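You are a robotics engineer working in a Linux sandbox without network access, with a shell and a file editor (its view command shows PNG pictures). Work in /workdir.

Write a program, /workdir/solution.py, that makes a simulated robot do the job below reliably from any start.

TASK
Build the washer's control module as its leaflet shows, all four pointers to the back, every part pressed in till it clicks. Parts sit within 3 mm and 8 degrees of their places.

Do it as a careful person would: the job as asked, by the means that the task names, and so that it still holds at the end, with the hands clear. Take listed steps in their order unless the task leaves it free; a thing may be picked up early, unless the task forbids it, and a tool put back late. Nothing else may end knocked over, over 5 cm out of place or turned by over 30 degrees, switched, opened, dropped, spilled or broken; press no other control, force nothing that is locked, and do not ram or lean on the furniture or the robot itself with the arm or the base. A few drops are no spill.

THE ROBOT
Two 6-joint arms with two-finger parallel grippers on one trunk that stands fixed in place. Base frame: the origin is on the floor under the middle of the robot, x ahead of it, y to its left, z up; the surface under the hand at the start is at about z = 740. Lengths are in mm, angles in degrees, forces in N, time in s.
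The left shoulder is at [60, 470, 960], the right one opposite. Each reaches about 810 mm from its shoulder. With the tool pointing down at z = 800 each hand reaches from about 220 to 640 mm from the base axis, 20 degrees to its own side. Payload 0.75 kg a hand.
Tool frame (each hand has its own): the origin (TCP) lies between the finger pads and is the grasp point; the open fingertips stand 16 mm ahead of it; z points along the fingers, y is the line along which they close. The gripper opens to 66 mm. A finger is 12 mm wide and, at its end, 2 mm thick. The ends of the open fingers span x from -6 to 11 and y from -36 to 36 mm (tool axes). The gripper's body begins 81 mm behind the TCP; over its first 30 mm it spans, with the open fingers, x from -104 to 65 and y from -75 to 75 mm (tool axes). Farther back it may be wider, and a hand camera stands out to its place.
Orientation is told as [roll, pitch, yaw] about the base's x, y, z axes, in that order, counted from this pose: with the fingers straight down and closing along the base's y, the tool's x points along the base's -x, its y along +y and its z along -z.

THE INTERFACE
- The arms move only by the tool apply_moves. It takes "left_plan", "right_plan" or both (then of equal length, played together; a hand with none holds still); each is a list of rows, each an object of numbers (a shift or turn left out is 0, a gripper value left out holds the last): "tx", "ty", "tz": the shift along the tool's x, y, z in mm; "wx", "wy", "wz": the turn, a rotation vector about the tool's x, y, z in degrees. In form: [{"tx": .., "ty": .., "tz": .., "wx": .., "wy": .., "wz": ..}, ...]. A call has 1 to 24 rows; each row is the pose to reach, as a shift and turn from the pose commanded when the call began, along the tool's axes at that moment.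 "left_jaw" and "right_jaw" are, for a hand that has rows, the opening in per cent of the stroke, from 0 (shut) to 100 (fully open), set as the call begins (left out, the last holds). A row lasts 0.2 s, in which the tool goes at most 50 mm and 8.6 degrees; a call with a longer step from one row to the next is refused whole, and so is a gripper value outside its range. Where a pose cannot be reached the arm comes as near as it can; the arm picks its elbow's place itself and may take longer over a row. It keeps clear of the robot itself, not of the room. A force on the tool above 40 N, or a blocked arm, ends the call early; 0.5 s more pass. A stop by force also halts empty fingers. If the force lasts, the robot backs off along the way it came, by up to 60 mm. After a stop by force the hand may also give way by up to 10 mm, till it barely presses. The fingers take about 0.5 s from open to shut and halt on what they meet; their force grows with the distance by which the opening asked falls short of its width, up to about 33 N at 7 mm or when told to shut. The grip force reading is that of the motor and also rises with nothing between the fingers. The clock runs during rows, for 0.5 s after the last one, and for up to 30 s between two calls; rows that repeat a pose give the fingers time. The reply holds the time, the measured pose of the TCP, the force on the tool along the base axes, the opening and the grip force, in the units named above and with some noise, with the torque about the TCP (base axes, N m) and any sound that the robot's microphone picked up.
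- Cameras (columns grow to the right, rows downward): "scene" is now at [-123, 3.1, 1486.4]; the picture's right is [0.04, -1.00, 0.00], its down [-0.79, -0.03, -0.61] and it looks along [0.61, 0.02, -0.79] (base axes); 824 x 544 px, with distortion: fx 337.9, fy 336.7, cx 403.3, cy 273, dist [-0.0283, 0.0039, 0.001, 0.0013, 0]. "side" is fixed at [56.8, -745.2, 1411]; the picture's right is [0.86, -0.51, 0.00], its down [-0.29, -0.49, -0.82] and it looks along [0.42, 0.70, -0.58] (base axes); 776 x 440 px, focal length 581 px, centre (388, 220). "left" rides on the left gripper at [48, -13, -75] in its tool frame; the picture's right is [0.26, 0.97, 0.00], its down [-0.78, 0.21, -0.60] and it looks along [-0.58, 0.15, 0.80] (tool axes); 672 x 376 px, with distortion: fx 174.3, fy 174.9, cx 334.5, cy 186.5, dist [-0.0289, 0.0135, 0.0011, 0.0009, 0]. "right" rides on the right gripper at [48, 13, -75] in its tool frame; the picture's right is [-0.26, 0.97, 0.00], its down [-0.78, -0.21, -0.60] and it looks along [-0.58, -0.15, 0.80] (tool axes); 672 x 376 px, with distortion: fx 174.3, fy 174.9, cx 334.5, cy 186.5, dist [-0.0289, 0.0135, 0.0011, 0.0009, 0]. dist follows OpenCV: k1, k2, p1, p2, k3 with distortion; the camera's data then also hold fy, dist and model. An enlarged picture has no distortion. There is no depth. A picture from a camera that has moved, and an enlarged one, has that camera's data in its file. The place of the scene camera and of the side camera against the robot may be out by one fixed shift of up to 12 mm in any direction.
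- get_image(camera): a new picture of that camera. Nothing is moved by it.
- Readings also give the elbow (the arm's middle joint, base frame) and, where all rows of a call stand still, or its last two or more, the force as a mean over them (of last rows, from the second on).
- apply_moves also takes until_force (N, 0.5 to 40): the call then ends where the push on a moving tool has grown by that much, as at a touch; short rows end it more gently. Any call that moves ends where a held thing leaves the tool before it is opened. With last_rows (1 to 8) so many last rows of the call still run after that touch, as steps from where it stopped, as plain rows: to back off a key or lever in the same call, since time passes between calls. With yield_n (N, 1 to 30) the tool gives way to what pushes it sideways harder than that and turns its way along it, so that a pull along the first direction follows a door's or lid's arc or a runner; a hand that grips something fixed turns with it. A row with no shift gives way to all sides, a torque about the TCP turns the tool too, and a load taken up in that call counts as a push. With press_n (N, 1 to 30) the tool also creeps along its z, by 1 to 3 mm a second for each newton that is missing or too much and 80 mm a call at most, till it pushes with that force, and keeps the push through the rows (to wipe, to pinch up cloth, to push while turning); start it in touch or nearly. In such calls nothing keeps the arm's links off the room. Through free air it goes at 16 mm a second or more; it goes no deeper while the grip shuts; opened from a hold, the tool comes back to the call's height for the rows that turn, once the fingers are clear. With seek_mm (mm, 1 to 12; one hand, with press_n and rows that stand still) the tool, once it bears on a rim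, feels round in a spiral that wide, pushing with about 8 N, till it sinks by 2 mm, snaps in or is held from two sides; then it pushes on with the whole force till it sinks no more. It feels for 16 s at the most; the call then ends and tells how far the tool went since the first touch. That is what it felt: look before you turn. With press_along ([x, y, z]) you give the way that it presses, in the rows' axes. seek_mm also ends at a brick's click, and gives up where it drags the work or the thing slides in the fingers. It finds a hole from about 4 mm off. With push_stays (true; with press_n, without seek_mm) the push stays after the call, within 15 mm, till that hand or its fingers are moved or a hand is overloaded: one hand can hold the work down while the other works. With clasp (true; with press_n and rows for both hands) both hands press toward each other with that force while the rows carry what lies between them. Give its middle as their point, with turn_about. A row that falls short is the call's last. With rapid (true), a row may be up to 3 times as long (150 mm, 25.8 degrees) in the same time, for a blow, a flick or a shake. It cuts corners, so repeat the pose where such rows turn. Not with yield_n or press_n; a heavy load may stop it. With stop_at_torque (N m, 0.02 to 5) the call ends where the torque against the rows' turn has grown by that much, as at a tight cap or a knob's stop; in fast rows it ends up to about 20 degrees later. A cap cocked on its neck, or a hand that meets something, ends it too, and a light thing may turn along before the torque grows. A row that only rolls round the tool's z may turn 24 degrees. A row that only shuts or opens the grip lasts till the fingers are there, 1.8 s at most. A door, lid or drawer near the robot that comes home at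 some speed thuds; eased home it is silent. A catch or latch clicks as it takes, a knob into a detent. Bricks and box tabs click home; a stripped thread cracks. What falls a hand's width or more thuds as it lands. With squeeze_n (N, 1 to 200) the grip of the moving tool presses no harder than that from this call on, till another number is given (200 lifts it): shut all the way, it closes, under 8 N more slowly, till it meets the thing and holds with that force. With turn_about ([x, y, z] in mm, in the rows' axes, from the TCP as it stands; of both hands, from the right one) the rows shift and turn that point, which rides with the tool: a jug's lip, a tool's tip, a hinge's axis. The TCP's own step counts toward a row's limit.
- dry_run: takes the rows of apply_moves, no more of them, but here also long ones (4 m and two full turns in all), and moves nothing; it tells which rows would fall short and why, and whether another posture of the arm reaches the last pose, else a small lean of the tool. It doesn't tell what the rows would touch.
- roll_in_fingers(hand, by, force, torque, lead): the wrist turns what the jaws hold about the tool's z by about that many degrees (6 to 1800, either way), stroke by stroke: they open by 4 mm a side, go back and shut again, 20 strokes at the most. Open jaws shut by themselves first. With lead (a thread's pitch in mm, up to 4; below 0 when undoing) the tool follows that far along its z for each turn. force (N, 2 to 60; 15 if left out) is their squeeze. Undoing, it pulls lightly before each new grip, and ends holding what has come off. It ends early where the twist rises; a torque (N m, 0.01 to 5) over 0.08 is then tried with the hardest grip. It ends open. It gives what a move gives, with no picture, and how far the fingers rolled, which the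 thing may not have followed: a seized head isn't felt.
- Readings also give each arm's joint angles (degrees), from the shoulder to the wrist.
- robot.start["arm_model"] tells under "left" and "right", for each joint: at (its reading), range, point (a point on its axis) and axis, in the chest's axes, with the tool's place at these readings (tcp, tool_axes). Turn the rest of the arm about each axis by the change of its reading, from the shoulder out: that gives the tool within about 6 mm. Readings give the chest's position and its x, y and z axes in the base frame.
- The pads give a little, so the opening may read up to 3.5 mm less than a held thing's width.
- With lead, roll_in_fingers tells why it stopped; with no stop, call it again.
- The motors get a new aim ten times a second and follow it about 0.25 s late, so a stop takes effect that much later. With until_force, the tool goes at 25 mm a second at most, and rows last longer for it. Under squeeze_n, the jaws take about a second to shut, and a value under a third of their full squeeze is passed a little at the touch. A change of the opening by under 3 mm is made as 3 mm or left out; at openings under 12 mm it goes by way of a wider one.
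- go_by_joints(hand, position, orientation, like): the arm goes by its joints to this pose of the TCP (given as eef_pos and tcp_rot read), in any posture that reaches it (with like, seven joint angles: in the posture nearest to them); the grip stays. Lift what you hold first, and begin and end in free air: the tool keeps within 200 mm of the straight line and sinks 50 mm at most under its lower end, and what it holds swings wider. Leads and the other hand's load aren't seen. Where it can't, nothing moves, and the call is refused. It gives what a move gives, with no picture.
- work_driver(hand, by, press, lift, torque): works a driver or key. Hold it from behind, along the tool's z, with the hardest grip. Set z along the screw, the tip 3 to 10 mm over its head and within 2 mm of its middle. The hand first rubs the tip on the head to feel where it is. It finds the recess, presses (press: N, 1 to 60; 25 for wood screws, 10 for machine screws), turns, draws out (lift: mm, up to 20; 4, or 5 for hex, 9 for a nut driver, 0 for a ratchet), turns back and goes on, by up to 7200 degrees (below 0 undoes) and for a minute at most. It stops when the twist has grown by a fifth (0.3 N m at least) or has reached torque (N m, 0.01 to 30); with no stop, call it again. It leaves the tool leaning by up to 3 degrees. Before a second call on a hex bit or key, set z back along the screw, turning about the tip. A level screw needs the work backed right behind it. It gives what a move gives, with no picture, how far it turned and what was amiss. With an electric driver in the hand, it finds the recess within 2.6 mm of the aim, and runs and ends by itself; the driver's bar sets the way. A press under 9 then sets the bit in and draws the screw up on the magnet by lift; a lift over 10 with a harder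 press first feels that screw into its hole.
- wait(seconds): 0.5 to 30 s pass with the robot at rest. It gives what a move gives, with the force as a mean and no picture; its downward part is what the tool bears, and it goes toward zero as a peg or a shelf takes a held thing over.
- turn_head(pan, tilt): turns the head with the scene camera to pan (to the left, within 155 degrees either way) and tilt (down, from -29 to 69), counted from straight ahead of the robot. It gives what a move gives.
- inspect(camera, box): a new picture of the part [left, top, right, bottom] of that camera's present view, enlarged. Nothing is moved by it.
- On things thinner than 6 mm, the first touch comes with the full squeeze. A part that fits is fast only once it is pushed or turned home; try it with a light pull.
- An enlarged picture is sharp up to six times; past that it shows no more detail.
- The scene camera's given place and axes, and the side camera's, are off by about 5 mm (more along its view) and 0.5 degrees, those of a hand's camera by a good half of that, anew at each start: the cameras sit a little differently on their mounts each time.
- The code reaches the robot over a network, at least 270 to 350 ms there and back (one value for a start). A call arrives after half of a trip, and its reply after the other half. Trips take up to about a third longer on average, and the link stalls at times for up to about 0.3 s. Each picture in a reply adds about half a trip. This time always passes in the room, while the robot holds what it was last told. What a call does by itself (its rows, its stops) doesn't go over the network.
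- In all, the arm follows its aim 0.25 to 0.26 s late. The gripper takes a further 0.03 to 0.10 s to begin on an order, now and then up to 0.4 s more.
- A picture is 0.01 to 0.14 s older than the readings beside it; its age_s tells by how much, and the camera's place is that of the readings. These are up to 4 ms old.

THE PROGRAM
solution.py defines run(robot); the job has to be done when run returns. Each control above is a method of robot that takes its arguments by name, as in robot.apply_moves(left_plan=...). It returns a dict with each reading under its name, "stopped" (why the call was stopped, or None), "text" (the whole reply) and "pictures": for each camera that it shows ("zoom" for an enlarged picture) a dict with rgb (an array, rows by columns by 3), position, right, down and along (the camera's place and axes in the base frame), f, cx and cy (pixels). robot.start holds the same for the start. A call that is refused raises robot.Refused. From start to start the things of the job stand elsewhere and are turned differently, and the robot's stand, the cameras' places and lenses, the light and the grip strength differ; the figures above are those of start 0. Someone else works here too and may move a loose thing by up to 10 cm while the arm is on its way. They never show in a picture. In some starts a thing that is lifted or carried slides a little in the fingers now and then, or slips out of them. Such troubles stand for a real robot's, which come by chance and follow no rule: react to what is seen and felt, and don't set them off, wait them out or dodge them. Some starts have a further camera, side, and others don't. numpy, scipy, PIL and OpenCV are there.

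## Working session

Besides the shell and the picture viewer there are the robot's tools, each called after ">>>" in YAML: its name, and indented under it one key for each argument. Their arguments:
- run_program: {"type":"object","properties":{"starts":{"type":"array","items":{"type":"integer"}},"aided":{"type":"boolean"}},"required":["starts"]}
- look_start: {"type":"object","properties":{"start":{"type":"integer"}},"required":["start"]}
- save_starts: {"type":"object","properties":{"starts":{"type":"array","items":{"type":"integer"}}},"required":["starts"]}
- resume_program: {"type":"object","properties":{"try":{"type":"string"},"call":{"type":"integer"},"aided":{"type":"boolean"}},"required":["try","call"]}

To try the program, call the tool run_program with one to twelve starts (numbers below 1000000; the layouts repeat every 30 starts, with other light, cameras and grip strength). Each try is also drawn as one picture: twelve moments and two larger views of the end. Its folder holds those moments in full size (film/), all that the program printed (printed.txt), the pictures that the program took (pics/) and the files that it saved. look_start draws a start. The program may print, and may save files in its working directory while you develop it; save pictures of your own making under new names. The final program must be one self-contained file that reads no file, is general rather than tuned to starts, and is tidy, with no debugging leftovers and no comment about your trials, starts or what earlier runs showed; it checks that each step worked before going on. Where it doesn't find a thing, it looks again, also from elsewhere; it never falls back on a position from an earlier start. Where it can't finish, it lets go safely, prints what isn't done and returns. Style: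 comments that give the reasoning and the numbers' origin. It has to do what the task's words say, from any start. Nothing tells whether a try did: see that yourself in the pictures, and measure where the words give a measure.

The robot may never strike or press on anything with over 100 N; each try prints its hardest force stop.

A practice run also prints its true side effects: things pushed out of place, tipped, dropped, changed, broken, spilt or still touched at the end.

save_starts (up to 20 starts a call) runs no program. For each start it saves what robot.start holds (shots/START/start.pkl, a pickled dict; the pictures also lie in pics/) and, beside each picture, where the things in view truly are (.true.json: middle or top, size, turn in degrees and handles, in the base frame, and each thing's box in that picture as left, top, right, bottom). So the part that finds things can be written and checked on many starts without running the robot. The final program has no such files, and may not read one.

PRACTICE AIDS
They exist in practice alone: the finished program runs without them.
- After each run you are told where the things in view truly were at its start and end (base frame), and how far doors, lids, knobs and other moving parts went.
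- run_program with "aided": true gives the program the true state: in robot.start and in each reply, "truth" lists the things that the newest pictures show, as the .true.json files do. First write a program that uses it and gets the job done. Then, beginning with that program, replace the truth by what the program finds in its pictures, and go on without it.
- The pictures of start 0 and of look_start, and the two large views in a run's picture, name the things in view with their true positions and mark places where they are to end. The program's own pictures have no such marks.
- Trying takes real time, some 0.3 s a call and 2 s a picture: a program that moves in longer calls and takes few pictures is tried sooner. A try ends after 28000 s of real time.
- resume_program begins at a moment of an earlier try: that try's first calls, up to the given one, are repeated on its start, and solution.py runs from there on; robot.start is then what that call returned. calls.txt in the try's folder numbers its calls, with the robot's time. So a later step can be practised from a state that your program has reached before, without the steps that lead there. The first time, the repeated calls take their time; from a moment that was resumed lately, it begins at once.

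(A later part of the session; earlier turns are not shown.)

```bash
cd /workdir && cat src/a_geo.py src/b_shape.py src/c_models.py
```

```text
import collections
import itertools

import cv2
import numpy as np
from scipy.optimize import least_squares
from scipy.spatial import ConvexHull
from scipy.spatial.transform import Rotation

# ---------------------------------------------------------------------------------------------
# Poses. All are 4 x 4 matrices, in mm; angles are in degrees unless a name says otherwise.
# ---------------------------------------------------------------------------------------------

EX, EY, EZ = np.eye(3)
TOOL_DOWN = np.diag([-1.0, 1.0, -1.0])  # the tool's axes at roll, pitch and yaw 0


def unit(v):
    v = np.asarray(v, float)
    return v / np.maximum(np.linalg.norm(v, axis=-1, keepdims=True), 1e-12)


def rot(vector):
    """The rotation matrix of a rotation vector."""
    return cv2.Rodrigues(np.radians(np.asarray(vector, float)))[0]


def turn_of(matrix):
    """The rotation vector of a rotation matrix or pose."""
    return np.degrees(Rotation.from_matrix(matrix[:3, :3]).as_rotvec())


def pose(rotation=None, place=(0, 0, 0)):
    T = np.eye(4)
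    if rotation is not None:
        T[:3, :3] = rotation
    T[:3, 3] = place
    return T


def shift(x, y=0.0, z=0.0):
    return pose(None, x if np.ndim(x) else (x, y, z))


def spin(angle):
    return pose(rot(EZ * angle))


def inverse(T):
    return pose(T[:3, :3].T, -T[:3, :3].T @ T[:3, 3])


def apply(T, points):
    return np.asarray(points, float) @ T[:3, :3].T + T[:3, 3]


def nudge(six):
    """The pose of a small motion: three shifts, then a rotation vector."""
    return pose(rot(six[3:]), six[:3])


def motion_of(T):
    return np.r_[T[:3, 3], turn_of(T)]


def angle_between(a, b):
    return np.degrees(np.arccos(np.clip(unit(a) @ unit(b), -1, 1)))


def heading(v):
    return np.degrees(np.arctan2(v[1], v[0]))


def wrap(angle):
    return (angle + 180.0) % 360.0 - 180.0


def distance(A, B):
    """How far apart two poses are: mm and degrees."""
    return np.linalg.norm(A[:3, 3] - B[:3, 3]), np.linalg.norm(turn_of(inverse(A) @ B))


# ---------------------------------------------------------------------------------------------
# Shapes: sets of convex solids, with the edges that show in a picture.
# ---------------------------------------------------------------------------------------------

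class Shape:
    """Solids hide edges and keep the hand out; edges are what is fitted to pictures."""

    def __init__(self):
        self.solids = []  # (corners, planes, colour)
        self.rows = []    # per edge: both ends, both faces' normals, rounding, smooth, weight
        self._edges = None

    def line(self, a, b, first, second=None, radius=0.0, smooth=False, weight=1.0):
        second = first if second is None else second
        self.rows.append(np.r_[a, b, first, second, radius, smooth, weight])

    def outline(self, points, first=EZ, weight=1.0):
        """A closed line that is drawn on, or cut into, a face."""
        for a, b in zip(points, np.roll(points, -1, 0)):
            self.line(a, b, first, weight=weight)

    def solid(self, corners, colour):
        planes = np.unique(np.round(ConvexHull(corners).equations, 4), axis=0)
        self.solids.append((np.asarray(corners, float), planes, colour))

    def box(self, x, y, low, high, length, width, colour, radius=0.0, weight=1.0):
        """A box around (x, y). A rounded one is an inner box with the radius laid around it."""
        middle = np.array([x, y, (low + high) / 2])
        half = np.array([length, width, high - low]) / 2
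        signs = np.array(list(itertools.product((-1, 1), repeat=3)))
        self.solid(middle + signs * half, colour)
        axes = np.eye(3)
        for k in range(3 if weight else 0):
            along, one, other = axes[k], axes[k - 1], axes[k - 2]
            for a, b in itertools.product((-1, 1), repeat=2):
                centre = middle + (a * one + b * other) * (half - radius)
                reach = along * (half - radius)
                self.line(centre - reach, centre + reach, a * one, b * other, radius, False, weight)

    def cone(self, x, y, low, high, foot, top, colour, sides=20, rims=(1.0, 1.0), weight=1.0):
        """An upright cylinder or cone; rims are the weights of its lower and upper circle."""
        angles = np.arange(sides) * 2 * np.pi / sides
        ring = np.c_[np.cos(angles), np.sin(angles), np.zeros(sides)]
        below, above = ring * foot + (x, y, low), ring * top + (x, y, high)
        self.solid(np.r_[below, above], colour)
        faces = unit(unit(ring + np.roll(ring, -1, 0)) * (high - low) + EZ * (foot - top))
        for k in range(sides):
            self.line(below[k - 1], below[k], faces[k - 1], -EZ, weight=weight * rims[0])
            self.line(above[k - 1], above[k], faces[k - 1], EZ, weight=weight * rims[1])
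            self.line(below[k], above[k], faces[k - 1], faces[k], smooth=True, weight=weight)

    def add(self, other, T, weight=1.0):
        R = T[:3, :3]
        for corners, planes, colour in other.solids:
            normals = planes[:, :3] @ R.T
            self.solids.append((apply(T, corners),
                                np.c_[normals, planes[:, 3] - normals @ T[:3, 3]], colour))
        if weight and other.rows:
            e = other.edges
            self.rows += list(np.c_[apply(T, e[:, 0:3]), apply(T, e[:, 3:6]), e[:, 6:9] @ R.T,
                                    e[:, 9:12] @ R.T, e[:, 12:14], e[:, 14] * weight])
        return self

    @property
    def edges(self):
        if self._edges is None or len(self._edges) != len(self.rows):
            self._edges = np.array(self.rows).reshape(-1, 15)
        return self._edges

    @property
    def corners(self):
        return np.vstack([solid[0] for solid in self.solids])

    def holds(self, points, margin):
        """Which points lie within a margin of a solid."""
        return np.any([(points @ planes[:, :3].T + planes[:, 3]).max(-1) < margin
                       for _, planes, _ in self.solids], axis=0)

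    def hides(self, points, eye, margin=-0.12):
        """Which points a solid hides from the eye; a margin grows or shrinks the solids."""
        hidden = np.zeros(len(points), bool)
        rays = eye - points
        for _, planes, _ in self.solids:
            outside = points @ planes[:, :3].T + planes[:, 3] - margin
            rate = rays @ planes[:, :3].T
            cross = -outside / np.where(np.abs(rate) < 1e-9, 1e-9, rate)
            enter = np.where(rate < 0, cross, 0).max(1).clip(0)
            leave = np.where(rate >= 0, cross, 1).min(1).clip(None, 1)
            hidden |= enter < leave
        return hidden


def rectangle(x, y, z, length, width):
    return np.array([(x + a * length / 2, y + b * width / 2, z)
                     for a, b in ((-1, -1), (1, -1), (1, 1), (-1, 1))])


def circle(x, y, z, radius, sides=12):
    angles = np.arange(sides) * 2 * np.pi / sides
    return np.c_[x + radius * np.cos(angles), y + radius * np.sin(angles), np.full(sides, z)]


# ---------------------------------------------------------------------------------------------
# The things of the job. Their sizes were measured in close pictures; where they are is found anew
# in each run. Every thing has X to the back, Y to the left and Z up when it is built in.
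# ---------------------------------------------------------------------------------------------

class Kind:
    """A kind of thing. Handles are the boxes on it, as (middle, size), that the fingers may take.

    A loose part's origin is the middle of the face that comes to rest on its seat."""

    def __init__(self, name, shape, handles, pins=0.0, pitch=0.0, ups=(EZ,), round=False):
        self.name, self.shape, self.pins, self.pitch, self.round = name, shape, pins, pitch, round
        self.handles = [(np.array(middle, float), np.array(size, float)) for middle, size in handles]
        self.height = self.handles[0][0][2] + self.handles[0][1][2] / 2
        self.middle = np.array([0, 0, self.height / 2])
        self.colours = list(dict.fromkeys(solid[2] for solid in shape.solids))
        self.colour = self.colours[0]
        edges = shape.edges[shape.edges[:, 13] == 0]
        self.probes = np.unique(np.round(np.vstack(  # points all over it, about 3 mm apart
            [np.linspace(e[0:3], e[3:6], int(np.linalg.norm(e[3:6] - e[0:3]) / 3) + 2)
             + e[12] * (e[6:9] + e[9:12]) * 0.8 for e in edges]), 1), axis=0)
        self.area = ConvexHull(shape.corners[shape.corners[:, 2] >= 0]).area / 4  # mean silhouette
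        # How it can rest on a flat top, by the axis that then points up; the usual way first.
        self.rests = [pose(Rotation.align_vectors([EZ], [up])[0].as_matrix()) for up in ups]

    def resting(self, rest, yaw, x, y, level):
        """Its pose with its middle over (x, y) when it rests on a level."""
        T = spin(yaw) @ self.rests[rest] @ shift(-self.middle)
        return shift(x, y, level - apply(T, self.shape.corners)[:, 2].min()) @ T


def knob_kind(name, width, height=18.5):
    shape, r = Shape(), width / 2
    shape.cone(0, 0, 0, height - 1.2, r, r - 0.2, "white", 32, (0.3, 0.5))
    shape.cone(0, 0, height - 1.2, height, r - 0.2, r - 1.3, "white", 32, (0, 1))
    shape.box(0.475 * r, 0, height, height + 0.3, 0.83 * r, 2.2, "red")  # the pointer
    shape.cone(0, 0, -0.1, 0, 3.5, 3.5, "black", 8, weight=0)            # the hole for the shaft
    return Kind(name, shape, [((0, 0, height / 2), (width, width, height))], ups=(EZ, -EZ, EX),
                round=True)


def plug_kind(name, colour, size, pins=7.0, pitch=7.0, radius=0.8):
    """A box on two blades. Two poses that differ by half a turn about Z look and fit alike."""
    shape, (length, width, height) = Shape(), size
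    foot, ups, blade = 0.0, [EX, EY, -EZ], (4.5 if pitch < 8 else 5.5)
    if name == "clip":  # its plate makes it lean when it lies
        foot, ups = 3.0, [unit((0, 1, -0.085)), unit((1, 0, -0.48)), -EZ]
        shape.box(0, 0, 0, foot, 26, 14, colour, radius)
    shape.box(0, 0, max(foot - 1, 0), height, length, width, colour, radius)
    if name == "display":  # it can stand on its blades, and its digits tell which face is the top
        ups.insert(0, EZ)
        shape.box(0, 0, height, height + 0.1, 9, 14, "red", weight=0)
    for y in (-pitch / 2, pitch / 2):
        tip = rectangle(0, y, -pins, blade / 2, 0.5)
        shape.box(0, y, 2 - pins, 0, blade, 1.2, "brass", weight=0.5)
        shape.solid(np.r_[rectangle(0, y, 2 - pins, blade, 1.2), tip], "brass")
        shape.outline(tip, -EZ, 0.5)
    return Kind(name, shape, [((0, 0, (foot + height) / 2), (length, width, height - foot))],
                pins, pitch, ups)


KINDS = {kind.name: kind for kind in (
    plug_kind("clip", "cream", (12, 11, 17), radius=0.6),
    plug_kind("black relay", "black", (16, 20, 20), 8, 10),
    plug_kind("blue relay", "blue", (16, 20, 20), 8, 10),
    plug_kind("jumper", "red", (12, 15, 15)),
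    plug_kind("fuse", "orange", (10, 15, 17)),
    plug_kind("display", "black", (20, 28, 13), 8, 12),
    plug_kind("green key", "green", (13, 18, 11), radius=1.8),
    plug_kind("yellow key", "yellow", (13, 18, 11), radius=1.8),
    plug_kind("blue key", "blue", (13, 18, 11), radius=1.8),
    knob_kind("dial", 38),
    knob_kind("knob", 21))}

BOARD_THICKNESS = 1.7
RIB_TOP = 14.0  # the housing's origin is on the mat, a board's in the middle of its upper face
BOARD_PLACES = {"main board": shift(37, 0, RIB_TOP + BOARD_THICKNESS),
                "knob board": shift(-37, 0, RIB_TOP + BOARD_THICKNESS)}

# The leaflet's steps 3 to 7: the part, what carries its socket, and its seat on that.
STEPS = (
    (("clip", "housing", (0, 62, 16.1)), ("clip", "housing", (0, -62, 16.1))),
    (("blue relay", "main board", (6, 30, 10.5)), ("blue relay", "main board", (6, -30, 10.5)),
     ("black relay", "main board", (6, 58, 10.5)), ("black relay", "main board", (6, -58, 10.5))),
    (("jumper", "main board", (-14, 78, 10.5)), ("fuse", "main board", (14, -78, 10.5))),
    (("green key", "knob board", (-14, -16, 9.5)), ("yellow key", "knob board", (-14, -44, 9.5)),
     ("blue key", "knob board", (-14, -72, 9.5)), ("display", "knob board", (2, 16, 10.5))),
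    (("knob", "knob board", (13, -44, 6)), ("knob", "knob board", (13, -16, 6)),
     ("knob", "knob board", (13, -72, 6)), ("dial", "knob board", (2, 56, 6))))
SOCKET_WIDTHS = {"relay": 20, "display": 21, "key": 14.1, "jumper": 15, "fuse": 15, "clip": 15}


def add_sockets(shape, carrier, floor):
    for name, on, (x, y, top) in itertools.chain(*STEPS):
        kind = KINDS[name]
        if on == carrier and kind.round:
            shape.box(x, y, 0, 6, 13, 13, "grey", 0.3)
            shape.cone(x, y, 6, 19.1, 3, 3, "grey", 12, (0.5, 0.5))
            shape.cone(x, y, 19.1, 20.3, 3, 1.9, "grey", 12, (0, 1))
        elif on == carrier:
            width = SOCKET_WIDTHS[name.split()[-1]]
            shape.box(x, y, floor, top, width, width, "white" if name == "clip" else kind.colour)
            for side in (-0.5, 0.5):
                shape.outline(rectangle(x, y + side * kind.pitch, top, width * 0.12 + 4.7, 1.7),
                              weight=0.4)


def housing_shape():
    shape, length, width, floor, rim, wall = Shape(), 144.2, 196.2, 6.2, 11.1, 3.1
    shape.box(0, 0, 0, floor, length - 1, width - 1, "white", weight=0)
    for side in (-1, 1):
        shape.box(side * (length - wall) / 2, 0, 0, rim, wall, width, "white", weight=0)
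        shape.box(0, side * (width - wall) / 2, 0, rim, length, wall, "white", weight=0)
        shape.box(side * 37, 92, floor, rim + 0.05, 32, 5.9, "cream" if side > 0 else "green")
        for y in (-62, 0, 62):
            shape.box(side * 37, y, floor, RIB_TOP, 48, 6, "white")
    for z, inset, face, weight in ((rim, 0, EZ, 1), (3.4, 0, -EZ, 0.3),
                                   (rim, 2 * wall, EZ, 1), (floor, 2 * wall, -EZ, 0.5)):
        ring = rectangle(0, 0, z, length - inset, width - inset)
        for k, outward in enumerate((-EY, EX, EY, -EX)):
            shape.line(ring[k], ring[(k + 1) % 4], -outward if inset else outward, face,
                       weight=weight)
    for x, y in ((54, 80), (20, -80), (-54, 80), (-38, -84)):  # the posts for the boards' holes
        shape.cone(x, y, floor, RIB_TOP, 4.5, 4.5, "white", 16, (0.3, 1))
        shape.cone(x, y, RIB_TOP, 19.8, 2.25, 2.25, "white", 10, (0, 0))
        shape.cone(x, y, 19.8, 22.6, 2.25, 0.3, "white", 10, (0, 0))
    add_sockets(shape, "housing", floor)
    return shape


def board_shape(name):
    shape, main = Shape(), name == "main board"
    shape.box(0, 0, -BOARD_THICKNESS, 0, 54, 176, "cream" if main else "green")
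    for x, y in ((17, 80), (-17, -80)) if main else ((-17, 80), (-1, -84)):
        shape.outline(circle(x, y, 0, 2.6))
    add_sockets(shape, name, 0)
    if main:  # the transformer with its coil, and two capacitors
        shape.box(0, 0, 0, 22, 26, 22, "black", 0.4)
        shape.box(0, 0, 2.7, 19, 30.4, 12.3, "yellow", 1.5)
        for y in (-40, 40):
            shape.cone(-20.8, y, 0, 9.8, 4, 4, "blue", 12)
    return shape


# The tray's origin is on its mat, in the middle between the rails, where the housing lies.
MAT_BACK, MAT_FRONT, MAT_SIDE, MAT_HEIGHT = 99.0, -217.0, 356.0, 11.0
NESTS = [(-58.8, y) for y in (315, 260, 205, 150)] \
    + [(-114.0, side * y) for side in (1, -1) for y in (315, 260, 205, 150)]
NEST_TOP = 9.7
STAND_PLACES = {"main board": shift(36, 230, 10 + BOARD_THICKNESS),
                "knob board": shift(36, -230, 10 + BOARD_THICKNESS), "housing": shift(0.9)}


def nest_shape(length, width, top):
    shape = Shape()
    shape.box(0, 0, 0, top, length, width, "wood")
    shape.outline(rectangle(0, 0, top, length - 8.2, width - 8.2))
    return shape


def tray_shape():
    shape, x, length = Shape(), (MAT_BACK + MAT_FRONT) / 2, MAT_BACK - MAT_FRONT
    shape.box(x, 0, -MAT_HEIGHT, 0, length + 4, 2 * MAT_SIDE + 4, "mat", weight=0)
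    shape.outline(rectangle(x, 0, 0, length + 0.3, 2 * MAT_SIDE - 0.6))
    shape.box(-206, 286, 0, 0.1, 14.5, 120.5, "cream", weight=0)  # the label
    for side in (-1, 1):
        shape.box(x, side * 364.1, -5, 19.8, length + 3, 12.8, "wood", 1.0)
        for y in (175, 285):
            shape.box(36, side * y, 0, 10, 60, 7.8, "wood")
    for x, y in NESTS:  # they differ by a millimetre or two, so their edges count for less
        shape.add(nest_shape(14.2, 20, 9.3), shift(x, y), 0.3)
    return shape


TRAY = tray_shape()
# The boards are taken by the transformer and the display's socket, the housing by a clip's socket
# or a rib.
CARRIERS = {kind.name: kind for kind in (
    Kind("housing", housing_shape(), [((0, y, 11.2), (15, 15, 9.8)) for y in (-62, 62)]
         + [((-50, y, 10.1), (22, 6, 7.8)) for y in (-62, 0, 62)]),
    Kind("main board", board_shape("main board"), [((0, 0, 11), (26, 22, 22))]),
    Kind("knob board", board_shape("knob board"), [((2, 16, 5.25), (21, 21, 10.5))]))}

TIP = np.array([3.0, 0.0, 15.5])  # the middle between the fingers' ends, in the tool's axes
TIP_WIDTH = 10.0


def finger_section(back, opening):
    """The corners of the finger on the +y side, so far back from its end."""
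    x = (TIP[0] - TIP_WIDTH / 2 - 0.458 * back, TIP[0] + TIP_WIDTH / 2 + 0.25 * back)
    y = (opening / 2 + 0.08 * back, opening / 2 + 1.3 + 0.49 * back)
    return np.array([(x[i], y[j], TIP[2] - back) for i, j in ((0, 0), (1, 0), (1, 1), (0, 1))])


def fingers_shape(opening):
    shape = Shape()
    near, far, root = (finger_section(back, opening) for back in (0, 60, 0))
    root = far * (1, 1, 0) + (0, 0, -80)
    for side in (-1, 1):
        for a, b in ((near, far), (far, root)):
            shape.solid(np.r_[a, b] * (1, side, 1), "black")
    return shape


# The boxes of the gripper's body: the fingers' rail, the hand camera, the block opposite to it.
HAND_BOXES = (((-38, -77, -102), (30, 77, -78)), ((44, -26, -91), (62, 26, -73)),
              ((-120, -24, -142), (-70, 24, -98)))


def hand_outline():
    """Points on the shut hand, densest at the fingertips, and which way each moves as it opens."""
    finger, body = [], []
    for back in (0, 2, 4.5, 7, 10, 13, 17, 22, 28, 35, 43, 52, 60):
        section = finger_section(back, 0)
        for a, b in zip(section, np.roll(section, -1, 0)):
            count = int(np.linalg.norm(b - a) / (3.4 + 0.16 * back)) + 1
            finger += list(a + np.arange(count)[:, None] / count * (b - a))
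    for low, high in HAND_BOXES:
        xs, ys = (np.linspace(low[k], high[k], int((high[k] - low[k]) / 14) + 2) for k in (0, 1))
        body += [(x, y, high[2]) for x in xs[[0, -1]] for y in ys]
        body += [(x, y, high[2]) for x in xs[1:-1] for y in ys[[0, -1]]]
        body += [(x, y, low[2]) for x in xs[[0, -1]] for y in ys[[0, -1]]]
    sides = np.repeat([1.0, -1.0, 0.0], [len(finger), len(finger), len(body)])
    return np.vstack([finger, np.multiply(finger, (1, -1, 1)), body]), sides


HAND_POINTS, HAND_SIDES = hand_outline()


def hand_points(opening):
    return HAND_POINTS + np.outer(HAND_SIDES, EY) * opening / 2
```

```bash
cd /workdir && cat src/d_view.py
```

```text
# ---------------------------------------------------------------------------------------------
# Pictures, and fitting shapes to them by their edges.
# ---------------------------------------------------------------------------------------------

class View:
    """A picture without distortion. T is the camera's pose: x right, y down, z along."""

    def __init__(self, picture):
        self.rgb = np.ascontiguousarray(picture["rgb"])
        self.f, self.centre = float(picture["f"]), np.array([picture["cx"], picture["cy"]], float)
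        axes = np.c_[picture["right"], picture["down"], picture["along"]]
        self.T = pose(Rotation.from_matrix(axes).as_matrix(), picture["position"])
        self.height, self.width = self.rgb.shape[:2]
        if picture.get("dist") is not None:
            K = np.array([[self.f, 0, self.centre[0]],
                          [0, picture.get("fy", self.f), self.centre[1]], [0, 0, 1]])
            plain = K.copy()
            plain[1, 1] = self.f
            self.rgb = cv2.undistort(self.rgb, K, np.asarray(picture["dist"], float), None, plain)
        self.image = cv2.GaussianBlur(self.rgb.astype(np.float32), (0, 0), 0.8)
        self.covers = []               # what stands before this camera itself
        self.white = np.full(3, 200.0)  # how white looks to it

    def lens(self):
        return np.array([[self.f, 0, self.centre[0]], [0, self.f, self.centre[1]], [0, 0, 1]])

    def facing(self, point, size, grain):
        """What this camera would show if turned to a point: size mm, at grain mm to a pixel."""
        eye, count = self.T[:3, 3], int(size / grain)
        along = unit(point - eye)
        right = unit(np.cross(self.T[:3, 1], along))
        axes = np.c_[right, np.cross(along, right), along]
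        f = np.linalg.norm(point - eye) / grain
        fine = int(np.clip(self.f / f, 1, 4))  # drawn finer first, so that no detail aliases
        middle = (count * fine - 1) / 2
        back = self.lens() @ self.T[:3, :3].T @ axes @ np.linalg.inv(
            [[f * fine, 0, middle], [0, f * fine, middle], [0, 0, 1]])
        rgb = cv2.warpPerspective(self.rgb, back, (count * fine,) * 2,
                                  flags=cv2.INTER_LINEAR | cv2.WARP_INVERSE_MAP)
        return self.derived(cv2.resize(rgb, (count, count), interpolation=cv2.INTER_AREA), f,
                            np.full(2, (count - 1) / 2), axes)

    def scaled(self, scale):
        rgb = cv2.resize(self.rgb, None, fx=scale, fy=scale, interpolation=cv2.INTER_AREA)
        return self.derived(rgb, self.f * scale, (self.centre + 0.5) * scale - 0.5, self.T[:3, :3])

    def derived(self, rgb, f, centre, axes):
        view = View(dict(rgb=rgb, f=f, cx=centre[0], cy=centre[1], position=self.T[:3, 3],
                         right=axes[:, 0], down=axes[:, 1], along=axes[:, 2]))
        view.covers, view.white = self.covers, self.white
        return view

    def outline(self, corners):
        """The outline of a convex solid, cut off 10 mm before the camera, in 1/16 pixels."""
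        seen = (corners - self.T[:3, 3]) @ self.T[:3, :3]
        near = seen[:, 2] < 10
        if near.all():
            return np.full((1, 1, 2), -99, np.int32)
        if near.any():
            a, way = seen[near][:, None], seen[~near] - seen[near][:, None]
            seen = np.r_[seen[~near], (a + way * (10 - a[..., 2:]) / way[..., 2:]).reshape(-1, 3)]
        return cv2.convexHull((self.pixels(seen) * 16).round().astype(np.int32))

    def paint(self, image, corners, value):
        cv2.fillConvexPoly(image, self.outline(corners), value, shift=4)

    def cast(self, shape, T, depth, labels, label):
        """Draws a shape into a picture of depths, and label(colour) where it is the nearest."""
        into = inverse(T) @ self.T
        for corners, planes, colour in shape.solids:
            u, v, width, height = cv2.boundingRect(self.outline(apply(T, corners)) // 16)
            us = np.arange(max(u, 0), min(u + width + 1, self.width))
            vs = np.arange(max(v, 0), min(v + height + 1, self.height))
            if not (len(us) and len(vs)):
                continue
            across, down = (us - self.centre[0]) / self.f, (vs[:, None] - self.centre[1]) / self.f
            enter, leave = np.float32(0), np.float32(1e5)
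            for (nx, ny, nz), outside in zip(planes[:, :3] @ into[:3, :3],
                                             planes[:, :3] @ into[:3, 3] + planes[:, 3]):
                rate = np.float32(nx * across + nz + 1e-7) + np.float32(ny * down)
                cross = np.float32(-outside) / np.where(rate == 0, np.float32(1e-9), rate)
                enter = np.maximum(enter, np.where(rate < 0, cross, 0))
                leave = np.minimum(leave, np.where(rate < 0, 1e5, cross))
            window = np.s_[vs[0]:vs[-1] + 1, us[0]:us[-1] + 1]
            front = (enter < leave) & (enter < depth[window])
            depth[window][front], labels[window][front] = enter[front], label(colour)

    def pixels(self, points):
        """Where points, given in the camera's axes, lie in the picture."""
        return points[..., :2] / np.maximum(points[..., 2:], 1.0) * self.f + self.centre

    def project(self, points):
        return self.pixels(apply(inverse(self.T), points))

    def inside(self, uv, border=0):
        return ((uv[..., 0] >= border) & (uv[..., 0] < self.width - 1 - border)
                & (uv[..., 1] >= border) & (uv[..., 1] < self.height - 1 - border))

    def rays(self, uv):
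        flat = (np.asarray(uv, float) - self.centre) / self.f
        return unit(np.concatenate([flat, np.ones_like(flat[..., :1])], -1)) @ self.T[:3, :3].T

    def on_level(self, uv, z):
        rays = self.rays(uv)
        return self.T[:3, 3] + rays * ((z - self.T[2, 3]) / rays[..., 2:])

    def colours(self, uv):
        uv = uv.astype(np.float32).reshape(len(uv), -1, 2)
        return cv2.remap(self.image, uv[..., 0], uv[..., 1], cv2.INTER_LINEAR,
                         borderMode=cv2.BORDER_REPLICATE)


def edge_points(edges, index, along, eye):
    """Points on edges, moved out over the rounding: to the outline, or to the crease's middle."""
    e = edges[index]
    points = e[:, 0:3] + along[:, None] * (e[:, 3:6] - e[:, 0:3])
    way = unit(e[:, 3:6] - e[:, 0:3])
    sight = eye - points
    middle = unit(e[:, 6:9] + e[:, 9:12])
    across = unit(np.cross(way, sight))
    across *= np.where((across * middle).sum(1) < 0, -1, 1)[:, None]
    outline = ((e[:, 6:9] * sight).sum(1) > 0) != ((e[:, 9:12] * sight).sum(1) > 0)
    return points + e[:, 12:13] * np.where(outline[:, None], across, middle), way, outline


class Samples:
    """Points along those edges of a shape at pose T that a view shows.

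    Covers are (shape, pose, margin) of other things that may stand in the way."""

    def __init__(self, view, shape, T, covers=(), spacing=5.0, limit=900):
        edges = shape.edges
        to_camera = inverse(view.T) @ T
        self.eye = eye = inverse(to_camera)[:3, 3]
        sight = unit(eye - (edges[:, 0:3] + edges[:, 3:6]) / 2)
        first, second = (edges[:, 6:9] * sight).sum(1), (edges[:, 9:12] * sight).sum(1)
        shown = np.where(edges[:, 13] > 0, (first > 0) != (second > 0), (first > 0) | (second > 0))
        ends = apply(to_camera, edges[:, :6].reshape(-1, 2, 3))
        shown &= (edges[:, 14] > 0) & (ends[..., 2].max(1) > 20)
        ends[..., 2] = ends[..., 2].clip(20)
        length = np.linalg.norm(np.diff(view.pixels(ends), axis=1)[:, 0], axis=1)
        count = np.where(shown, np.round(length / spacing + 0.2), 0).clip(0, 300).astype(int)
        index = np.repeat(np.arange(len(edges)), count)
        along = (np.arange(len(index)) - np.repeat(np.cumsum(count) - count, count) + 0.5)
        along = along / count[index]
        points, way, outline = edge_points(edges, index, along, eye)
        seen = apply(to_camera, points)
        keep = np.flatnonzero(view.inside(view.pixels(seen), 4) & (seen[:, 2] > 20))
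        keep = keep[::1 + len(keep) // (2 * limit)]
        keep = keep[~shape.hides(points[keep] + 0.3 * unit(eye - points[keep])
                                 + edges[index[keep], 12:13] * unit(eye - points[keep]) * 2, eye)]
        for other, where, margin in covers:
            into = inverse(where) @ T
            keep = keep[~other.hides(apply(into, points[keep]), apply(into, eye), margin)]
        self.index, self.along, self.outline = index[keep], along[keep], outline[keep]
        self.points, self.way, self.weight = points[keep], way[keep], edges[self.index, 14]

    def place(self, view, T, points=None):
        """The samples' pixels and the unit normals of their edges there."""
        to_camera = inverse(view.T) @ T
        points = self.points if points is None else points
        uv = view.pixels(apply(to_camera, points))
        tangent = unit(view.pixels(apply(to_camera, points + 0.1 * self.way)) - uv)
        return uv, np.c_[-tangent[:, 1], tangent[:, 0]]

    def slopes(self, view, T, normals):
        """How the samples move along their normals per mm and per degree of the shape's motion."""
        to_camera = inverse(view.T) @ T
        p = apply(to_camera, self.points)
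        push = np.c_[normals, -(normals * p[:, :2]).sum(1) / p[:, 2]] * (view.f / p[:, 2:])
        push = push @ to_camera[:3, :3]
        return np.c_[push, np.cross(self.points, push) * np.pi / 180]


class Profiles:
    """The colour steps that cross each sample's normal within a reach in pixels."""

    def __init__(self, view, uv, normals, reach):
        steps = np.arange(-reach - 2, reach + 3, dtype=float)
        line = uv[:, None] + steps[:, None] * normals[:, None]
        aside = np.c_[normals[:, 1], -normals[:, 0]][:, None]
        colour = sum(view.colours(line + k * aside) for k in (-2, 0, 2)) / 3
        step = np.linalg.norm(colour[:, 2:] - colour[:, :-2], axis=2) / 2
        before, here, after = step[:, :-2], step[:, 1:-1], step[:, 2:]
        peak = (here > before) & (here >= after) & view.inside(line[:, 2:-2], 1)
        bend = np.minimum(before - 2 * here + after, -1e-6)
        self.offset = steps[2:-2] + np.clip((before - after) / (2 * bend), -0.5, 0.5)
        # A step counts against the light where it lies, so that dark things have edges too.
        contrast = here / (1.5 + 0.02 * colour[:, 2:-2].mean(2))
        self.strength = np.where(peak, contrast ** 2 / (1 + contrast ** 2), 0) \
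            * (1 + 0.15 * np.log1p(contrast))

    def nearest(self, moved, width):
        """For each sample, the offset and the worth of the best step near where it now lies."""
        worth = self.strength * np.exp(-0.5 * ((self.offset - moved[:, None]) / width) ** 2)
        best = worth.argmax(1)
        rows = np.arange(len(best))
        return self.offset[rows, best], worth[rows, best]


def draw(view, shape, T, covers=(), image=None, colour=(0, 255, 255)):  # DEV
    image = view.rgb[..., ::-1].copy() if image is None else image  # DEV
    s = Samples(view, shape, T, covers, 4.0, 4000)  # DEV
    for u, v in s.place(view, T)[0]:  # DEV
        cv2.circle(image, (int(round(u * 8)), int(round(v * 8))), 5, colour, -1, cv2.LINE_AA, 3)  # DEV
    return image  # DEV


def direction_maps(view, blur):
    """Eight maps of how strongly the picture has an edge of each direction at each place."""
    dx = cv2.Sobel(view.image, cv2.CV_32F, 1, 0) / 8
    dy = cv2.Sobel(view.image, cv2.CV_32F, 0, 1) / 8
    xx, yy, xy = (dx * dx).sum(2), (dy * dy).sum(2), (dx * dy).sum(2)
    contrast = (xx + yy) / (2.0 + 0.03 * view.image.mean(2)) ** 2
    strength = contrast / (1 + contrast)
    angle = 0.5 * np.arctan2(2 * xy, xx - yy)
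    spread = np.ones((2 * int(blur) + 1,) * 2, np.uint8)
    maps = [strength * np.cos(angle - k * np.pi / 8) ** 8 for k in range(8)]
    maps = np.array([cv2.GaussianBlur(cv2.dilate(m.astype(np.float32), spread), (0, 0), blur)
                     for m in maps])
    return maps - 0.7 * maps.mean(0)  # clutter has edges of all directions, and earns little


def slide(view, shape, guesses, reach, covers=(), stride=3):
    """Slides the edges of each guessed pose over the picture. Returns (score, pose), best first."""
    maps = direction_maps(view, stride * 0.7)
    reach = int(reach // stride * stride)
    maps = np.pad(maps, ((0, 0), (reach, reach), (reach, reach)))
    found = []
    for T in guesses:
        samples = Samples(view, shape, T, [*covers, *view.covers], 7.0, 250)
        if len(samples.points) < 12:
            continue
        uv, normals = samples.place(view, T)
        kinds = np.round(np.arctan2(normals[:, 1], normals[:, 0]) / (np.pi / 8)).astype(int) % 8
        total = sum(w * maps[k, v:v + 2 * reach + 1:stride, u:u + 2 * reach + 1:stride]
                    for (u, v), k, w in zip(np.round(uv).astype(int), kinds, samples.weight))
        row, column = np.unravel_index(total.argmax(), total.shape)
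        before, after = view.rays([uv.mean(0), uv.mean(0) + np.array([column, row]) * stride - reach])
        swing = rot(np.degrees(np.cross(before, after)))  # a slide is a turn about the camera
        eye = view.T[:3, 3]
        found.append((total.max() / samples.weight.sum(), pose(swing, eye - swing @ eye) @ T))
    return sorted(found, key=lambda item: -item[0])


def fit(views, shape, T, spread, covers=(), widths=(8, 5, 3, 2, 1.5), prior=None):
    """Moves a shape until its edges lie on the pictures' edges.

    spread is the doubt in the prior pose (T, if none is given): six standard deviations along and
    about the shape's own axes, or their covariance. Returns the pose, the share of the edges that
    the pictures bear out, and the covariance that is left."""
    prior = T if prior is None else prior
    spread = np.asarray(spread, float)
    trust = np.diag(spread ** -2.0) if spread.ndim == 1 else np.linalg.inv(spread)
    share, normal = 0.0, trust
    for width in widths:
        parts = []
        for view in views:
            samples = Samples(view, shape, T, [*covers, *view.covers])
            if len(samples.points) >= 5:
                uv, normals = samples.place(view, T)
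                parts.append((samples.slopes(view, T, normals), samples.weight,
                              Profiles(view, uv, normals, int(3 * width) + 1)))
        if not parts:
            return T, 0.0, np.linalg.inv(trust)
        slopes = np.vstack([part[0] for part in parts])
        weight = np.concatenate([part[1] for part in parts])
        off, step = motion_of(inverse(prior) @ T), np.zeros(6)
        for _ in range(5):
            matches = [profiles.nearest(rows @ step, width) for rows, _, profiles in parts]
            offset, worth = (np.concatenate(column) for column in zip(*matches))
            miss = offset - slopes @ step
            # Neighbouring samples err together: about five count as one measurement.
            w = weight * worth / (1 + (miss / (0.6 * width)) ** 2) / (5 * (0.5 * width) ** 2)
            normal = trust + slopes.T @ (slopes * w[:, None])
            step = np.linalg.solve(normal, slopes.T @ (w * offset) - trust @ off)
        T = T @ nudge(step)
        share = (weight * worth.clip(0, 1)).sum() / weight.sum()
    return T, share, np.linalg.inv(normal)
```

```bash
cd /workdir && cat src/e_arm.py src/h_plan.py
```

```text
# ---------------------------------------------------------------------------------------------
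# The arms: kinematics, what their readings are out by, and moves that allow for their friction.
# ---------------------------------------------------------------------------------------------

class Trouble(Exception):
    """A step did not go as planned; the job looks again and goes on from what it sees."""


# Link lengths and joint ranges as robot.start["arm_model"] gives them, less a margin of 6 degrees.
UPPER_ARM, ELBOW_OFFSET, FOREARM, HAND = 300.0, 59.55, 300.0, 200.0
JOINT_LOW = np.array([-169, -98, 8, -169, -99, -169.0])
JOINT_HIGH = np.array([169, 64, 172, 169, 120, 169.0])
LINK_TO_TOOL = np.array([[0, 0, 1.0], [0, 1, 0], [-1, 0, 0]])
HAND_BULK = np.array([corner for box in HAND_BOXES + (((-25, -25, -230), (25, 25, -170)),)
                      for corner in itertools.product(*zip(*box))], float)
JOINT_GIVE = np.array([0.3, 0.2, 0.2, 0.5, 0.25, 0.5])  # degrees per N m, measured by pressing
ROW_STEP, ROW_TURN = 46.0, 8.0  # a little under what one row may do


def about(axis, angles):
    """Rotation matrices about the x, y or z axis, for an array of angles."""
    c, s = np.cos(np.radians(angles)), np.sin(np.radians(angles))
    R = np.zeros(np.shape(angles) + (3, 3))
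    i, j = (axis + 1) % 3, (axis + 2) % 3
    R[..., axis, axis], R[..., i, i], R[..., j, j], R[..., j, i], R[..., i, j] = 1, c, c, s, -s
    return R


def between(A, B, count):
    """Poses on the straight way from A to B, B included."""
    way = turn_of(inverse(A) @ B)
    return [pose(A[:3, :3] @ rot(way * k / count), A[:3, 3] + (B[:3, 3] - A[:3, 3]) * k / count)
            for k in range(1, count + 1)]


def rows_needed(A, B, step=ROW_STEP, turn=ROW_TURN):
    length, angle = distance(A, B)
    return int(max(length / step, angle / turn)) + 1


class Arm:
    """One arm. Joint angles and poses are the true ones unless they are called read or aimed."""

    def __init__(self, robot, name):
        self.robot, self.name, self.side = robot, name, (1 if name == "right" else -1)
        model = robot.start["arm_model"][name]
        self.shoulder = np.array(robot.start["chest position"]).round() + model["point"][1]
        self.offsets = np.zeros(6)  # true less read joint angles
        self.base = np.eye(4)       # the arm's true stand against its given one
        self.mount = np.eye(4)      # the camera's true place against its given one, in tool axes
        self.picture = robot.start["pictures"][name]
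        self.take(robot.start)
        self.camera = inverse(self.given_pose(self.read)) @ View(self.picture).T
        self.aim = self.given_pose(self.read)
        self.white = np.full(3, 200.0)  # how white looks to its camera
        # Aim less reading of each joint after it has turned backward and forward: its friction,
        # and for the shoulder and the elbow the arm's weight. Learnt further on the way.
        self.lag = np.array([[-0.15, -2.45, -0.7, -0.15, -0.2, -0.2],
                             [0.15, -0.3, 0.15, 0.15, 0.2, 0.2]])

    # Kinematics

    def forward(self, q):
        return self.base @ self.given_pose(q)

    def joints(self, T):
        return self.given_joints(inverse(self.base) @ T)

    def given_pose(self, q):
        """The tool's pose as the robot reckons it."""
        q, s = np.asarray(q, float), self.side
        R = about(2, s * q[0]) @ about(1, q[1])
        place = self.shoulder + R @ (ELBOW_OFFSET, 0, UPPER_ARM)
        R = R @ about(1, q[2] - 90)
        place = place + R[:, 0] * FOREARM
        R = R @ about(0, s * q[3]) @ about(1, q[4]) @ about(0, s * q[5])
        return pose(R @ LINK_TO_TOOL, place + R[:, 0] * HAND)

    def given_joints(self, T):
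        """The joint angles of one pose or many, elbow up and wrist bent down; NaN out of reach."""
        wrist = T[..., :3, 3] - HAND * T[..., :3, 2] - self.shoulder
        waist = np.degrees(np.arctan2(wrist[..., 1], wrist[..., 0]))
        upper, skew = np.hypot(UPPER_ARM, ELBOW_OFFSET), np.degrees(np.arctan2(ELBOW_OFFSET,
                                                                              UPPER_ARM))
        cosine = ((wrist ** 2).sum(-1) - upper ** 2 - FOREARM ** 2) / (2 * upper * FOREARM)
        bend = np.arccos(np.where(np.abs(cosine) < 1, cosine, np.nan))
        lean = np.degrees(np.arctan2(np.hypot(wrist[..., 0], wrist[..., 1]), wrist[..., 2])
                          - np.arctan2(FOREARM * np.sin(bend), upper + FOREARM * np.cos(bend)))
        forearm = about(2, waist) @ about(1, lean + np.degrees(bend) - 90)
        M = np.swapaxes(forearm, -1, -2) @ T[..., :3, :3] @ LINK_TO_TOOL.T
        return np.stack([self.side * waist, lean - skew, np.degrees(bend) + skew,
                         self.side * np.degrees(np.arctan2(M[..., 1, 0], -M[..., 2, 0])),
                         np.degrees(np.arccos(M[..., 0, 0].clip(-1, 1))),
                         self.side * np.degrees(np.arctan2(M[..., 0, 1], M[..., 0, 2]))], -1)

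    def strain(self, T):
        """0 for an easy pose, more toward a straight elbow or wrist, infinite out of reach."""
        q = self.joints(T)
        read = q - self.offsets
        with np.errstate(invalid="ignore"):
            fits = ((read > JOINT_LOW) & (read < JOINT_HIGH)).all(-1)
            fits &= (q[..., 2] > 29) & (q[..., 4] > 12) & (np.abs(q[..., 3]) < 115)
        # The robot keeps its hands off its own stand, which dry runs show to reach to about
        # x = 180 and z = 830, and off the arm's foot.
        bulk = np.einsum("...ij,kj->...ki", T[..., :3, :3], HAND_BULK) + T[..., None, :3, 3]
        fits &= ~(((bulk[..., 0] < 200) & (bulk[..., 2] < 855))
                  | (np.linalg.norm((bulk - self.shoulder)[..., :2], axis=-1) < 130)).any(-1)
        cost = ((48 - q[..., 2]).clip(0) / 14) ** 2 + ((30 - q[..., 4]).clip(0) / 14) ** 2 \
            + ((np.abs(q[..., 3]) - 70).clip(0) / 35) ** 2
        return np.where(fits, cost, np.inf)

    def jacobian(self, q):
        """The TCP's shift (mm) and turn (degrees) in base axes for a degree of each joint."""
        T = self.forward(q)
        moved = [self.forward(q + 0.01 * step) for step in np.eye(6)]
        return 100 * np.array([np.r_[M[:3, 3] - T[:3, 3], turn_of(M @ inverse(T))]
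                               for M in moved]).T

    # Readings

    def take(self, reply):
        self.reply = reply
        turn = Rotation.from_euler("xyz", reply[self.name + "_tcp_rot"], degrees=True).as_matrix()
        self.read = self.given_joints(pose(turn @ TOOL_DOWN, reply[self.name + "_eef_pos"]))
        if np.isnan(self.read).any():
            self.read = np.delete(reply[self.name + "_joint angles"], 2)
        self.opening = reply[self.name + "_opening"]
        self.force = np.array(reply[self.name + "_contact_force"], float)

    @property
    def q(self):
        return self.read + self.offsets

    @property
    def T(self):
        return self.forward(self.q)

    def look(self, point, size):
        """An enlarged picture that spans size mm, top to bottom, around a point."""
        eye = self.eye(self.read)
        view = View(self.robot.inspect(camera=self.name, box=zoom_box(
            self.picture, apply(inverse(eye), point), size))["pictures"]["zoom"])
        # The picture's own pose is a millimetre off the readings, so these alone are used.
        view.read, view.opening, view.white = self.read, self.opening, self.white
        self.locate(view)
        return view

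    def eye(self, read):
        return self.forward(read + self.offsets) @ self.mount @ self.camera

    def locate(self, view):
        """Gives a picture of this hand's camera its true pose, and the fingers that stand in it."""
        view.tool, view.T = self.forward(view.read + self.offsets), self.eye(view.read)
        view.covers = [(fingers_shape(view.opening), view.tool, 1.5)]

    # Moves

    def play(self, aims, jaw=None, **options):
        """Sends aimed poses as rows, in as few calls as may be. Returns what was heard."""
        rows, last = [], self.aim
        for aim in aims:
            rows += between(last, aim, rows_needed(last, aim))
            last = aim
        heard = ""
        while rows:
            back = inverse(self.aim)
            count = next((k for k, row in enumerate(rows[:24]) if
                          k and np.linalg.norm(turn_of(back @ row)) > 160), min(len(rows), 24))
            plan = {self.name + "_plan": [
                dict(zip(("tx", "ty", "tz", "wx", "wy", "wz"), motion_of(back @ row).tolist()))
                for row in rows[:count]]}
            if jaw is not None:
                plan[self.name + "_jaw"] = float(np.clip(jaw, 0, 100))
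            self.take(self.robot.apply_moves(**plan, **options))
            heard += self.reply["text"]
            self.aim, rows = rows[count - 1], rows[count:]
            if self.reply["stopped"]:
                self.aim = self.given_pose(self.read + self.lag.mean(0))
                raise Trouble(f"the {self.name} arm was stopped: {self.reply['stopped']}")
        return heard

    def aims_for(self, path):
        """Aims that make the joints pass through a list of angles in spite of their lag."""
        aims, last = [], self.q
        middle, play = self.lag.mean(0), (self.lag[1] - self.lag[0]) / 2
        for q in path:
            lag = middle + play * np.clip((q - last) / 0.06, -1, 1)
            if not aims:  # take up the slack first, so that all joints start together
                aims.append(self.given_pose(last - self.offsets + lag))
            aims.append(self.given_pose(q - self.offsets + lag))
            last = q
        if np.isnan(aims).any():
            raise Trouble(f"the {self.name} arm's way leads out of its reach")
        return aims

    def follow(self, path, jaw=None, **options):
        """Goes through a list of joint angles, and learns from where the arm comes to rest."""
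        last_step = path[-1] - (path[-2] if len(path) > 1 else self.q)
        aims = self.aims_for(path)
        heard = self.play(aims + aims[-1:], jaw, **options)
        if distance(self.forward(path[-1]), self.T)[0] > 20:
            raise Trouble(f"the {self.name} arm fell short")
        miss = (path[-1] - self.q).clip(-0.5, 0.5)
        for way, turned in enumerate((last_step < -0.4, last_step > 0.4)):
            self.lag[way] += 0.12 * miss * turned
        return heard

    def line(self, T, step=40.0):
        """The joint angles along the straight way to a pose."""
        here = self.T
        return list(self.joints(np.array(between(here, T, rows_needed(here, T, step, 7.0)))))

    def glide(self, T, step=40.0, jaw=None):
        return self.follow(self.line(T, step), jaw)

    def settle(self, T, point=TIP, tolerance=(0.7, 0.7, 0.9), tries=6):
        """Corrects until a point that rides with the tool is where the pose T has it.

        Each move errs by some tenths of a millimetre, so this may take a few."""
        extra = np.zeros(6)
        for attempt in range(tries + 1):
            miss = apply(T, point) - apply(self.T, point)
            print("   settle", miss)  # DEV
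            close = np.linalg.norm(miss / tolerance) < 1 and distance(T, self.T)[1] < 1.0
            if close or attempt == tries:
                return close
            # Keep the small turn that the tool has: then fewer joints have to reverse.
            turned = self.T if distance(T, self.T)[1] < 0.6 else T
            goal = self.joints(shift(apply(T, point) - apply(turned, point)) @ turned)
            self.play(self.aims_for([goal + extra])[1:] * 2)
            extra = 0.5 * extra + 0.5 * (goal - self.q).clip(-0.4, 0.4)

    def travel(self, T, height, jaw=None, step=40.0):
        """Goes up until the fingertips are at a height, over to a pose, and down to it."""
        def lifted(P):
            return shift(0, 0, max(height - apply(P, TIP)[2], 0)) @ P
        here, start, end = self.T, lifted(self.T), lifted(T)
        path = self.line(start) if distance(here, start)[0] > 1 else []
        first, last = self.joints(start), self.joints(end)
        if np.isnan(first + last).any():
            raise Trouble(f"the {self.name} arm cannot rise far enough")
        # Between the two, the joints turn evenly and the hand is raised where that makes it dip.
        count = max(rows_needed(start, end, 38.0, 7.0), int(np.abs(last - first).max() / 9) + 1)
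        for k in range(1, count + 1):
            q = first + (last - first) * k / count
            raised = self.joints(lifted(self.forward(q)))
            path.append(raised if np.abs(raised - q).max() < 30 else q)
        if distance(end, T)[0] > 1:
            path += list(self.joints(np.array(between(end, T, rows_needed(end, T, step)))))
        return self.follow(path, jaw)

    def jump(self, T):
        """Goes to a pose in free air by the robot's own means, which makes the aim known again."""
        angles = Rotation.from_matrix(T[:3, :3] @ TOOL_DOWN).as_euler("xyz", degrees=True)
        self.take(self.robot.go_by_joints(hand=self.name, position=T[:3, 3].tolist(),
                                          orientation=angles.tolist(),
                                          like=np.insert(self.given_joints(T), 2, 0).tolist()))
        self.aim = T

    def press(self, forces, way=-EZ):
        """Pushes along a way with one force after the other, for a row each, from where it rests.

        The joints give like springs, so each is aimed ahead by what its share of the force needs.
        Aiming the tool straight down instead would push sideways nearly as hard."""
        torque = self.jacobian(self.q)[:3].T @ way * 180 / np.pi / 1000
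        lag = self.lag.mean(0) + (self.lag[1] - self.lag[0]) / 2 * np.clip(torque / 0.02, -1, 1)
        return self.play([self.given_pose(self.read + lag + JOINT_GIVE * torque * force)
                          for force in forces])

    def grip(self, opening, rows=3, **options):
        """Sets the opening in mm. The joints rest in the middle of their play meanwhile."""
        rest = self.given_pose(self.read + self.lag.mean(0))
        return self.play([rest] * rows, opening / 0.66, **options)


def zoom_box(picture, point, size):
    """The box in a camera's plain picture that spans size mm around a point in its axes."""
    height, width = picture["rgb"].shape[:2]
    flat = point[:2] / max(point[2], 1.0)
    k1, k2 = picture["dist"][:2] if picture.get("dist") is not None else (0, 0)
    square = min(flat @ flat, 4.0)
    centre = flat * (1 + k1 * square + k2 * square ** 2) * picture["f"] \
        + (picture["cx"], picture["cy"])
    span = size * picture["f"] * np.linalg.norm(point) / max(point[2], 1.0) ** 2
    half = np.array([width, height]) / 2 * np.clip(span / height, 1 / 6, 0.9)
    centre = np.clip(centre, half, np.array([width, height]) - half)
    return np.r_[centre - half, centre + half].round().astype(int).tolist()




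# ---------------------------------------------------------------------------------------------
# Planning: which arm takes a part how, and where it is set down on the way if one grasp won't do.
# Costs are in one unit throughout; a whole extra move costs MOVE_COST.
# ---------------------------------------------------------------------------------------------

MOVE_COST = 7.0
NARROW, WIDE = 1.6, 4.0  # the air beside each finger in a tight place, and where there is room
KEY_POINTS = np.r_[np.flatnonzero(HAND_POINTS[:, 2] == TIP[2])[::3],
                   np.flatnonzero(HAND_SIDES == 0)[::7]]


class Room:
    """A relief with safety margins: small for the fingers, larger for the hand's body."""

    def __init__(self, relief):
        self.relief = relief
        self.tight, self.easy, self.body = (relief.grown(margin) for margin in (1, 2, 7))


class Grasps:
    """Ways to hold a thing: the tool's poses in its axes, the widths, and how poor each hold is."""

    def __init__(self, poses, widths, costs):
        self.poses, self.widths, self.costs = (np.array(a, float) for a in (poses, widths, costs))

    def points(self, tools, index, air, which=np.s_[:]):
        """The hand's points at some of the grasps, with air beside each finger."""
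        spread = (self.widths[index, None] / 2 + air) * HAND_SIDES[which]
        return HAND_POINTS[which] @ np.swapaxes(tools[index, :3, :3], 1, 2) \
            + tools[index, None, :3, 3] + spread[..., None] * tools[index, None, :3, 1]

    def prices(self, arms, T, room):
        """What it costs each arm to use each grasp on the thing at pose T; infinite if it can't."""
        tools = T @ self.poses
        prices = np.full((len(arms), len(tools)), np.inf)
        live = np.flatnonzero((tools[:, 2, 2] < -0.55) & (np.abs(tools[:, 2, 1]) < 0.6))
        live = live[room.relief.gap(self.points(tools, live, NARROW, KEY_POINTS)) > 0]
        strain = np.array([arm.strain(tools[live]) for arm in arms])
        reached = np.isfinite(strain).any(0)
        live, strain = live[reached], strain[:, reached]
        if not len(live):
            return prices
        strain = (strain + [arm.strain(shift(0, 0, 70) @ tools[live]) for arm in arms]) / 2
        fingers = HAND_SIDES != 0
        tight = room.tight.gap(self.points(tools, live, NARROW, fingers))
        easy = room.easy.gap(self.points(tools, live, WIDE, fingers))
        body = room.body.gap(self.points(tools, live, 0, ~fingers))
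        cost = 0.5 * (3 - easy).clip(0, 4) + 1.0 * (2 - tight).clip(0, 2) \
            + 0.25 * (12 - body).clip(0) + 3 * (1 + tools[live, 2, 2])
        prices[:, live] = np.where((tight > 0.6) & (body > 3), strain + cost, np.inf)
        return prices


def grasps_of(kind):
    """The fingers touch with their last few millimetres, so these must lie well on the faces."""
    poses, widths, costs = [], [], []
    edge = np.linspace(-0.5, 0.5, 9) * TIP_WIDTH
    leans = range(-175, 181, 5) if kind.name in KINDS else range(-50, 51, 5)
    for middle, size in kind.handles:
        for azimuth in range(0, 180, 15 if kind.round else 90):
            length, width = size[:2] if azimuth < 90 else size[1::-1]
            us, zs = (np.linspace(-1, 1, int(side / 5) * 2 - 1) * (side / 2 - 3.5).clip(0)
                      for side in (length, size[2]))
            for lean, u, z in itertools.product(leans, [0] if kind.round else us, zs):
                c, s = np.cos(np.radians(lean)), np.sin(np.radians(lean))
                inset = np.minimum(length / 2 - np.abs(u + edge * c),
                                   size[2] / 2 - np.abs(z + edge * s))
                held = np.mean((inset / 3.5).clip(0, 1))
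                # The deeper the fingers go, the more of their pads bears on the faces.
                deep = np.mean((np.abs(u - np.arange(12) * s) < length / 2)
                               & (np.abs(z + np.arange(12) * c) < size[2] / 2))
                for roll in (0, 180) if held > 0.6 and deep > 0.3 else ():
                    tip = middle + about(2, azimuth) @ (u, 0, z)
                    poses.append(tool_pose(tip, azimuth, lean, roll))
                    widths.append(width)
                    costs.append(5 * (1 - held) + 1.5 * (1 - deep))
    every = Grasps(poses, widths, costs)
    near = (HAND_SIDES != 0) & (HAND_POINTS[:, 2] > -10)
    index = np.arange(len(poses))
    for air in (1.0, WIDE):  # the fingers must miss the rest of the thing
        index = index[~np.concatenate(
            [kind.shape.holds(every.points(every.poses, chunk, air, near), 0.8).any(1)
             for chunk in np.array_split(index, len(index) // 200 + 1)])]
    return Grasps(every.poses[index], every.widths[index], every.costs[index])
```

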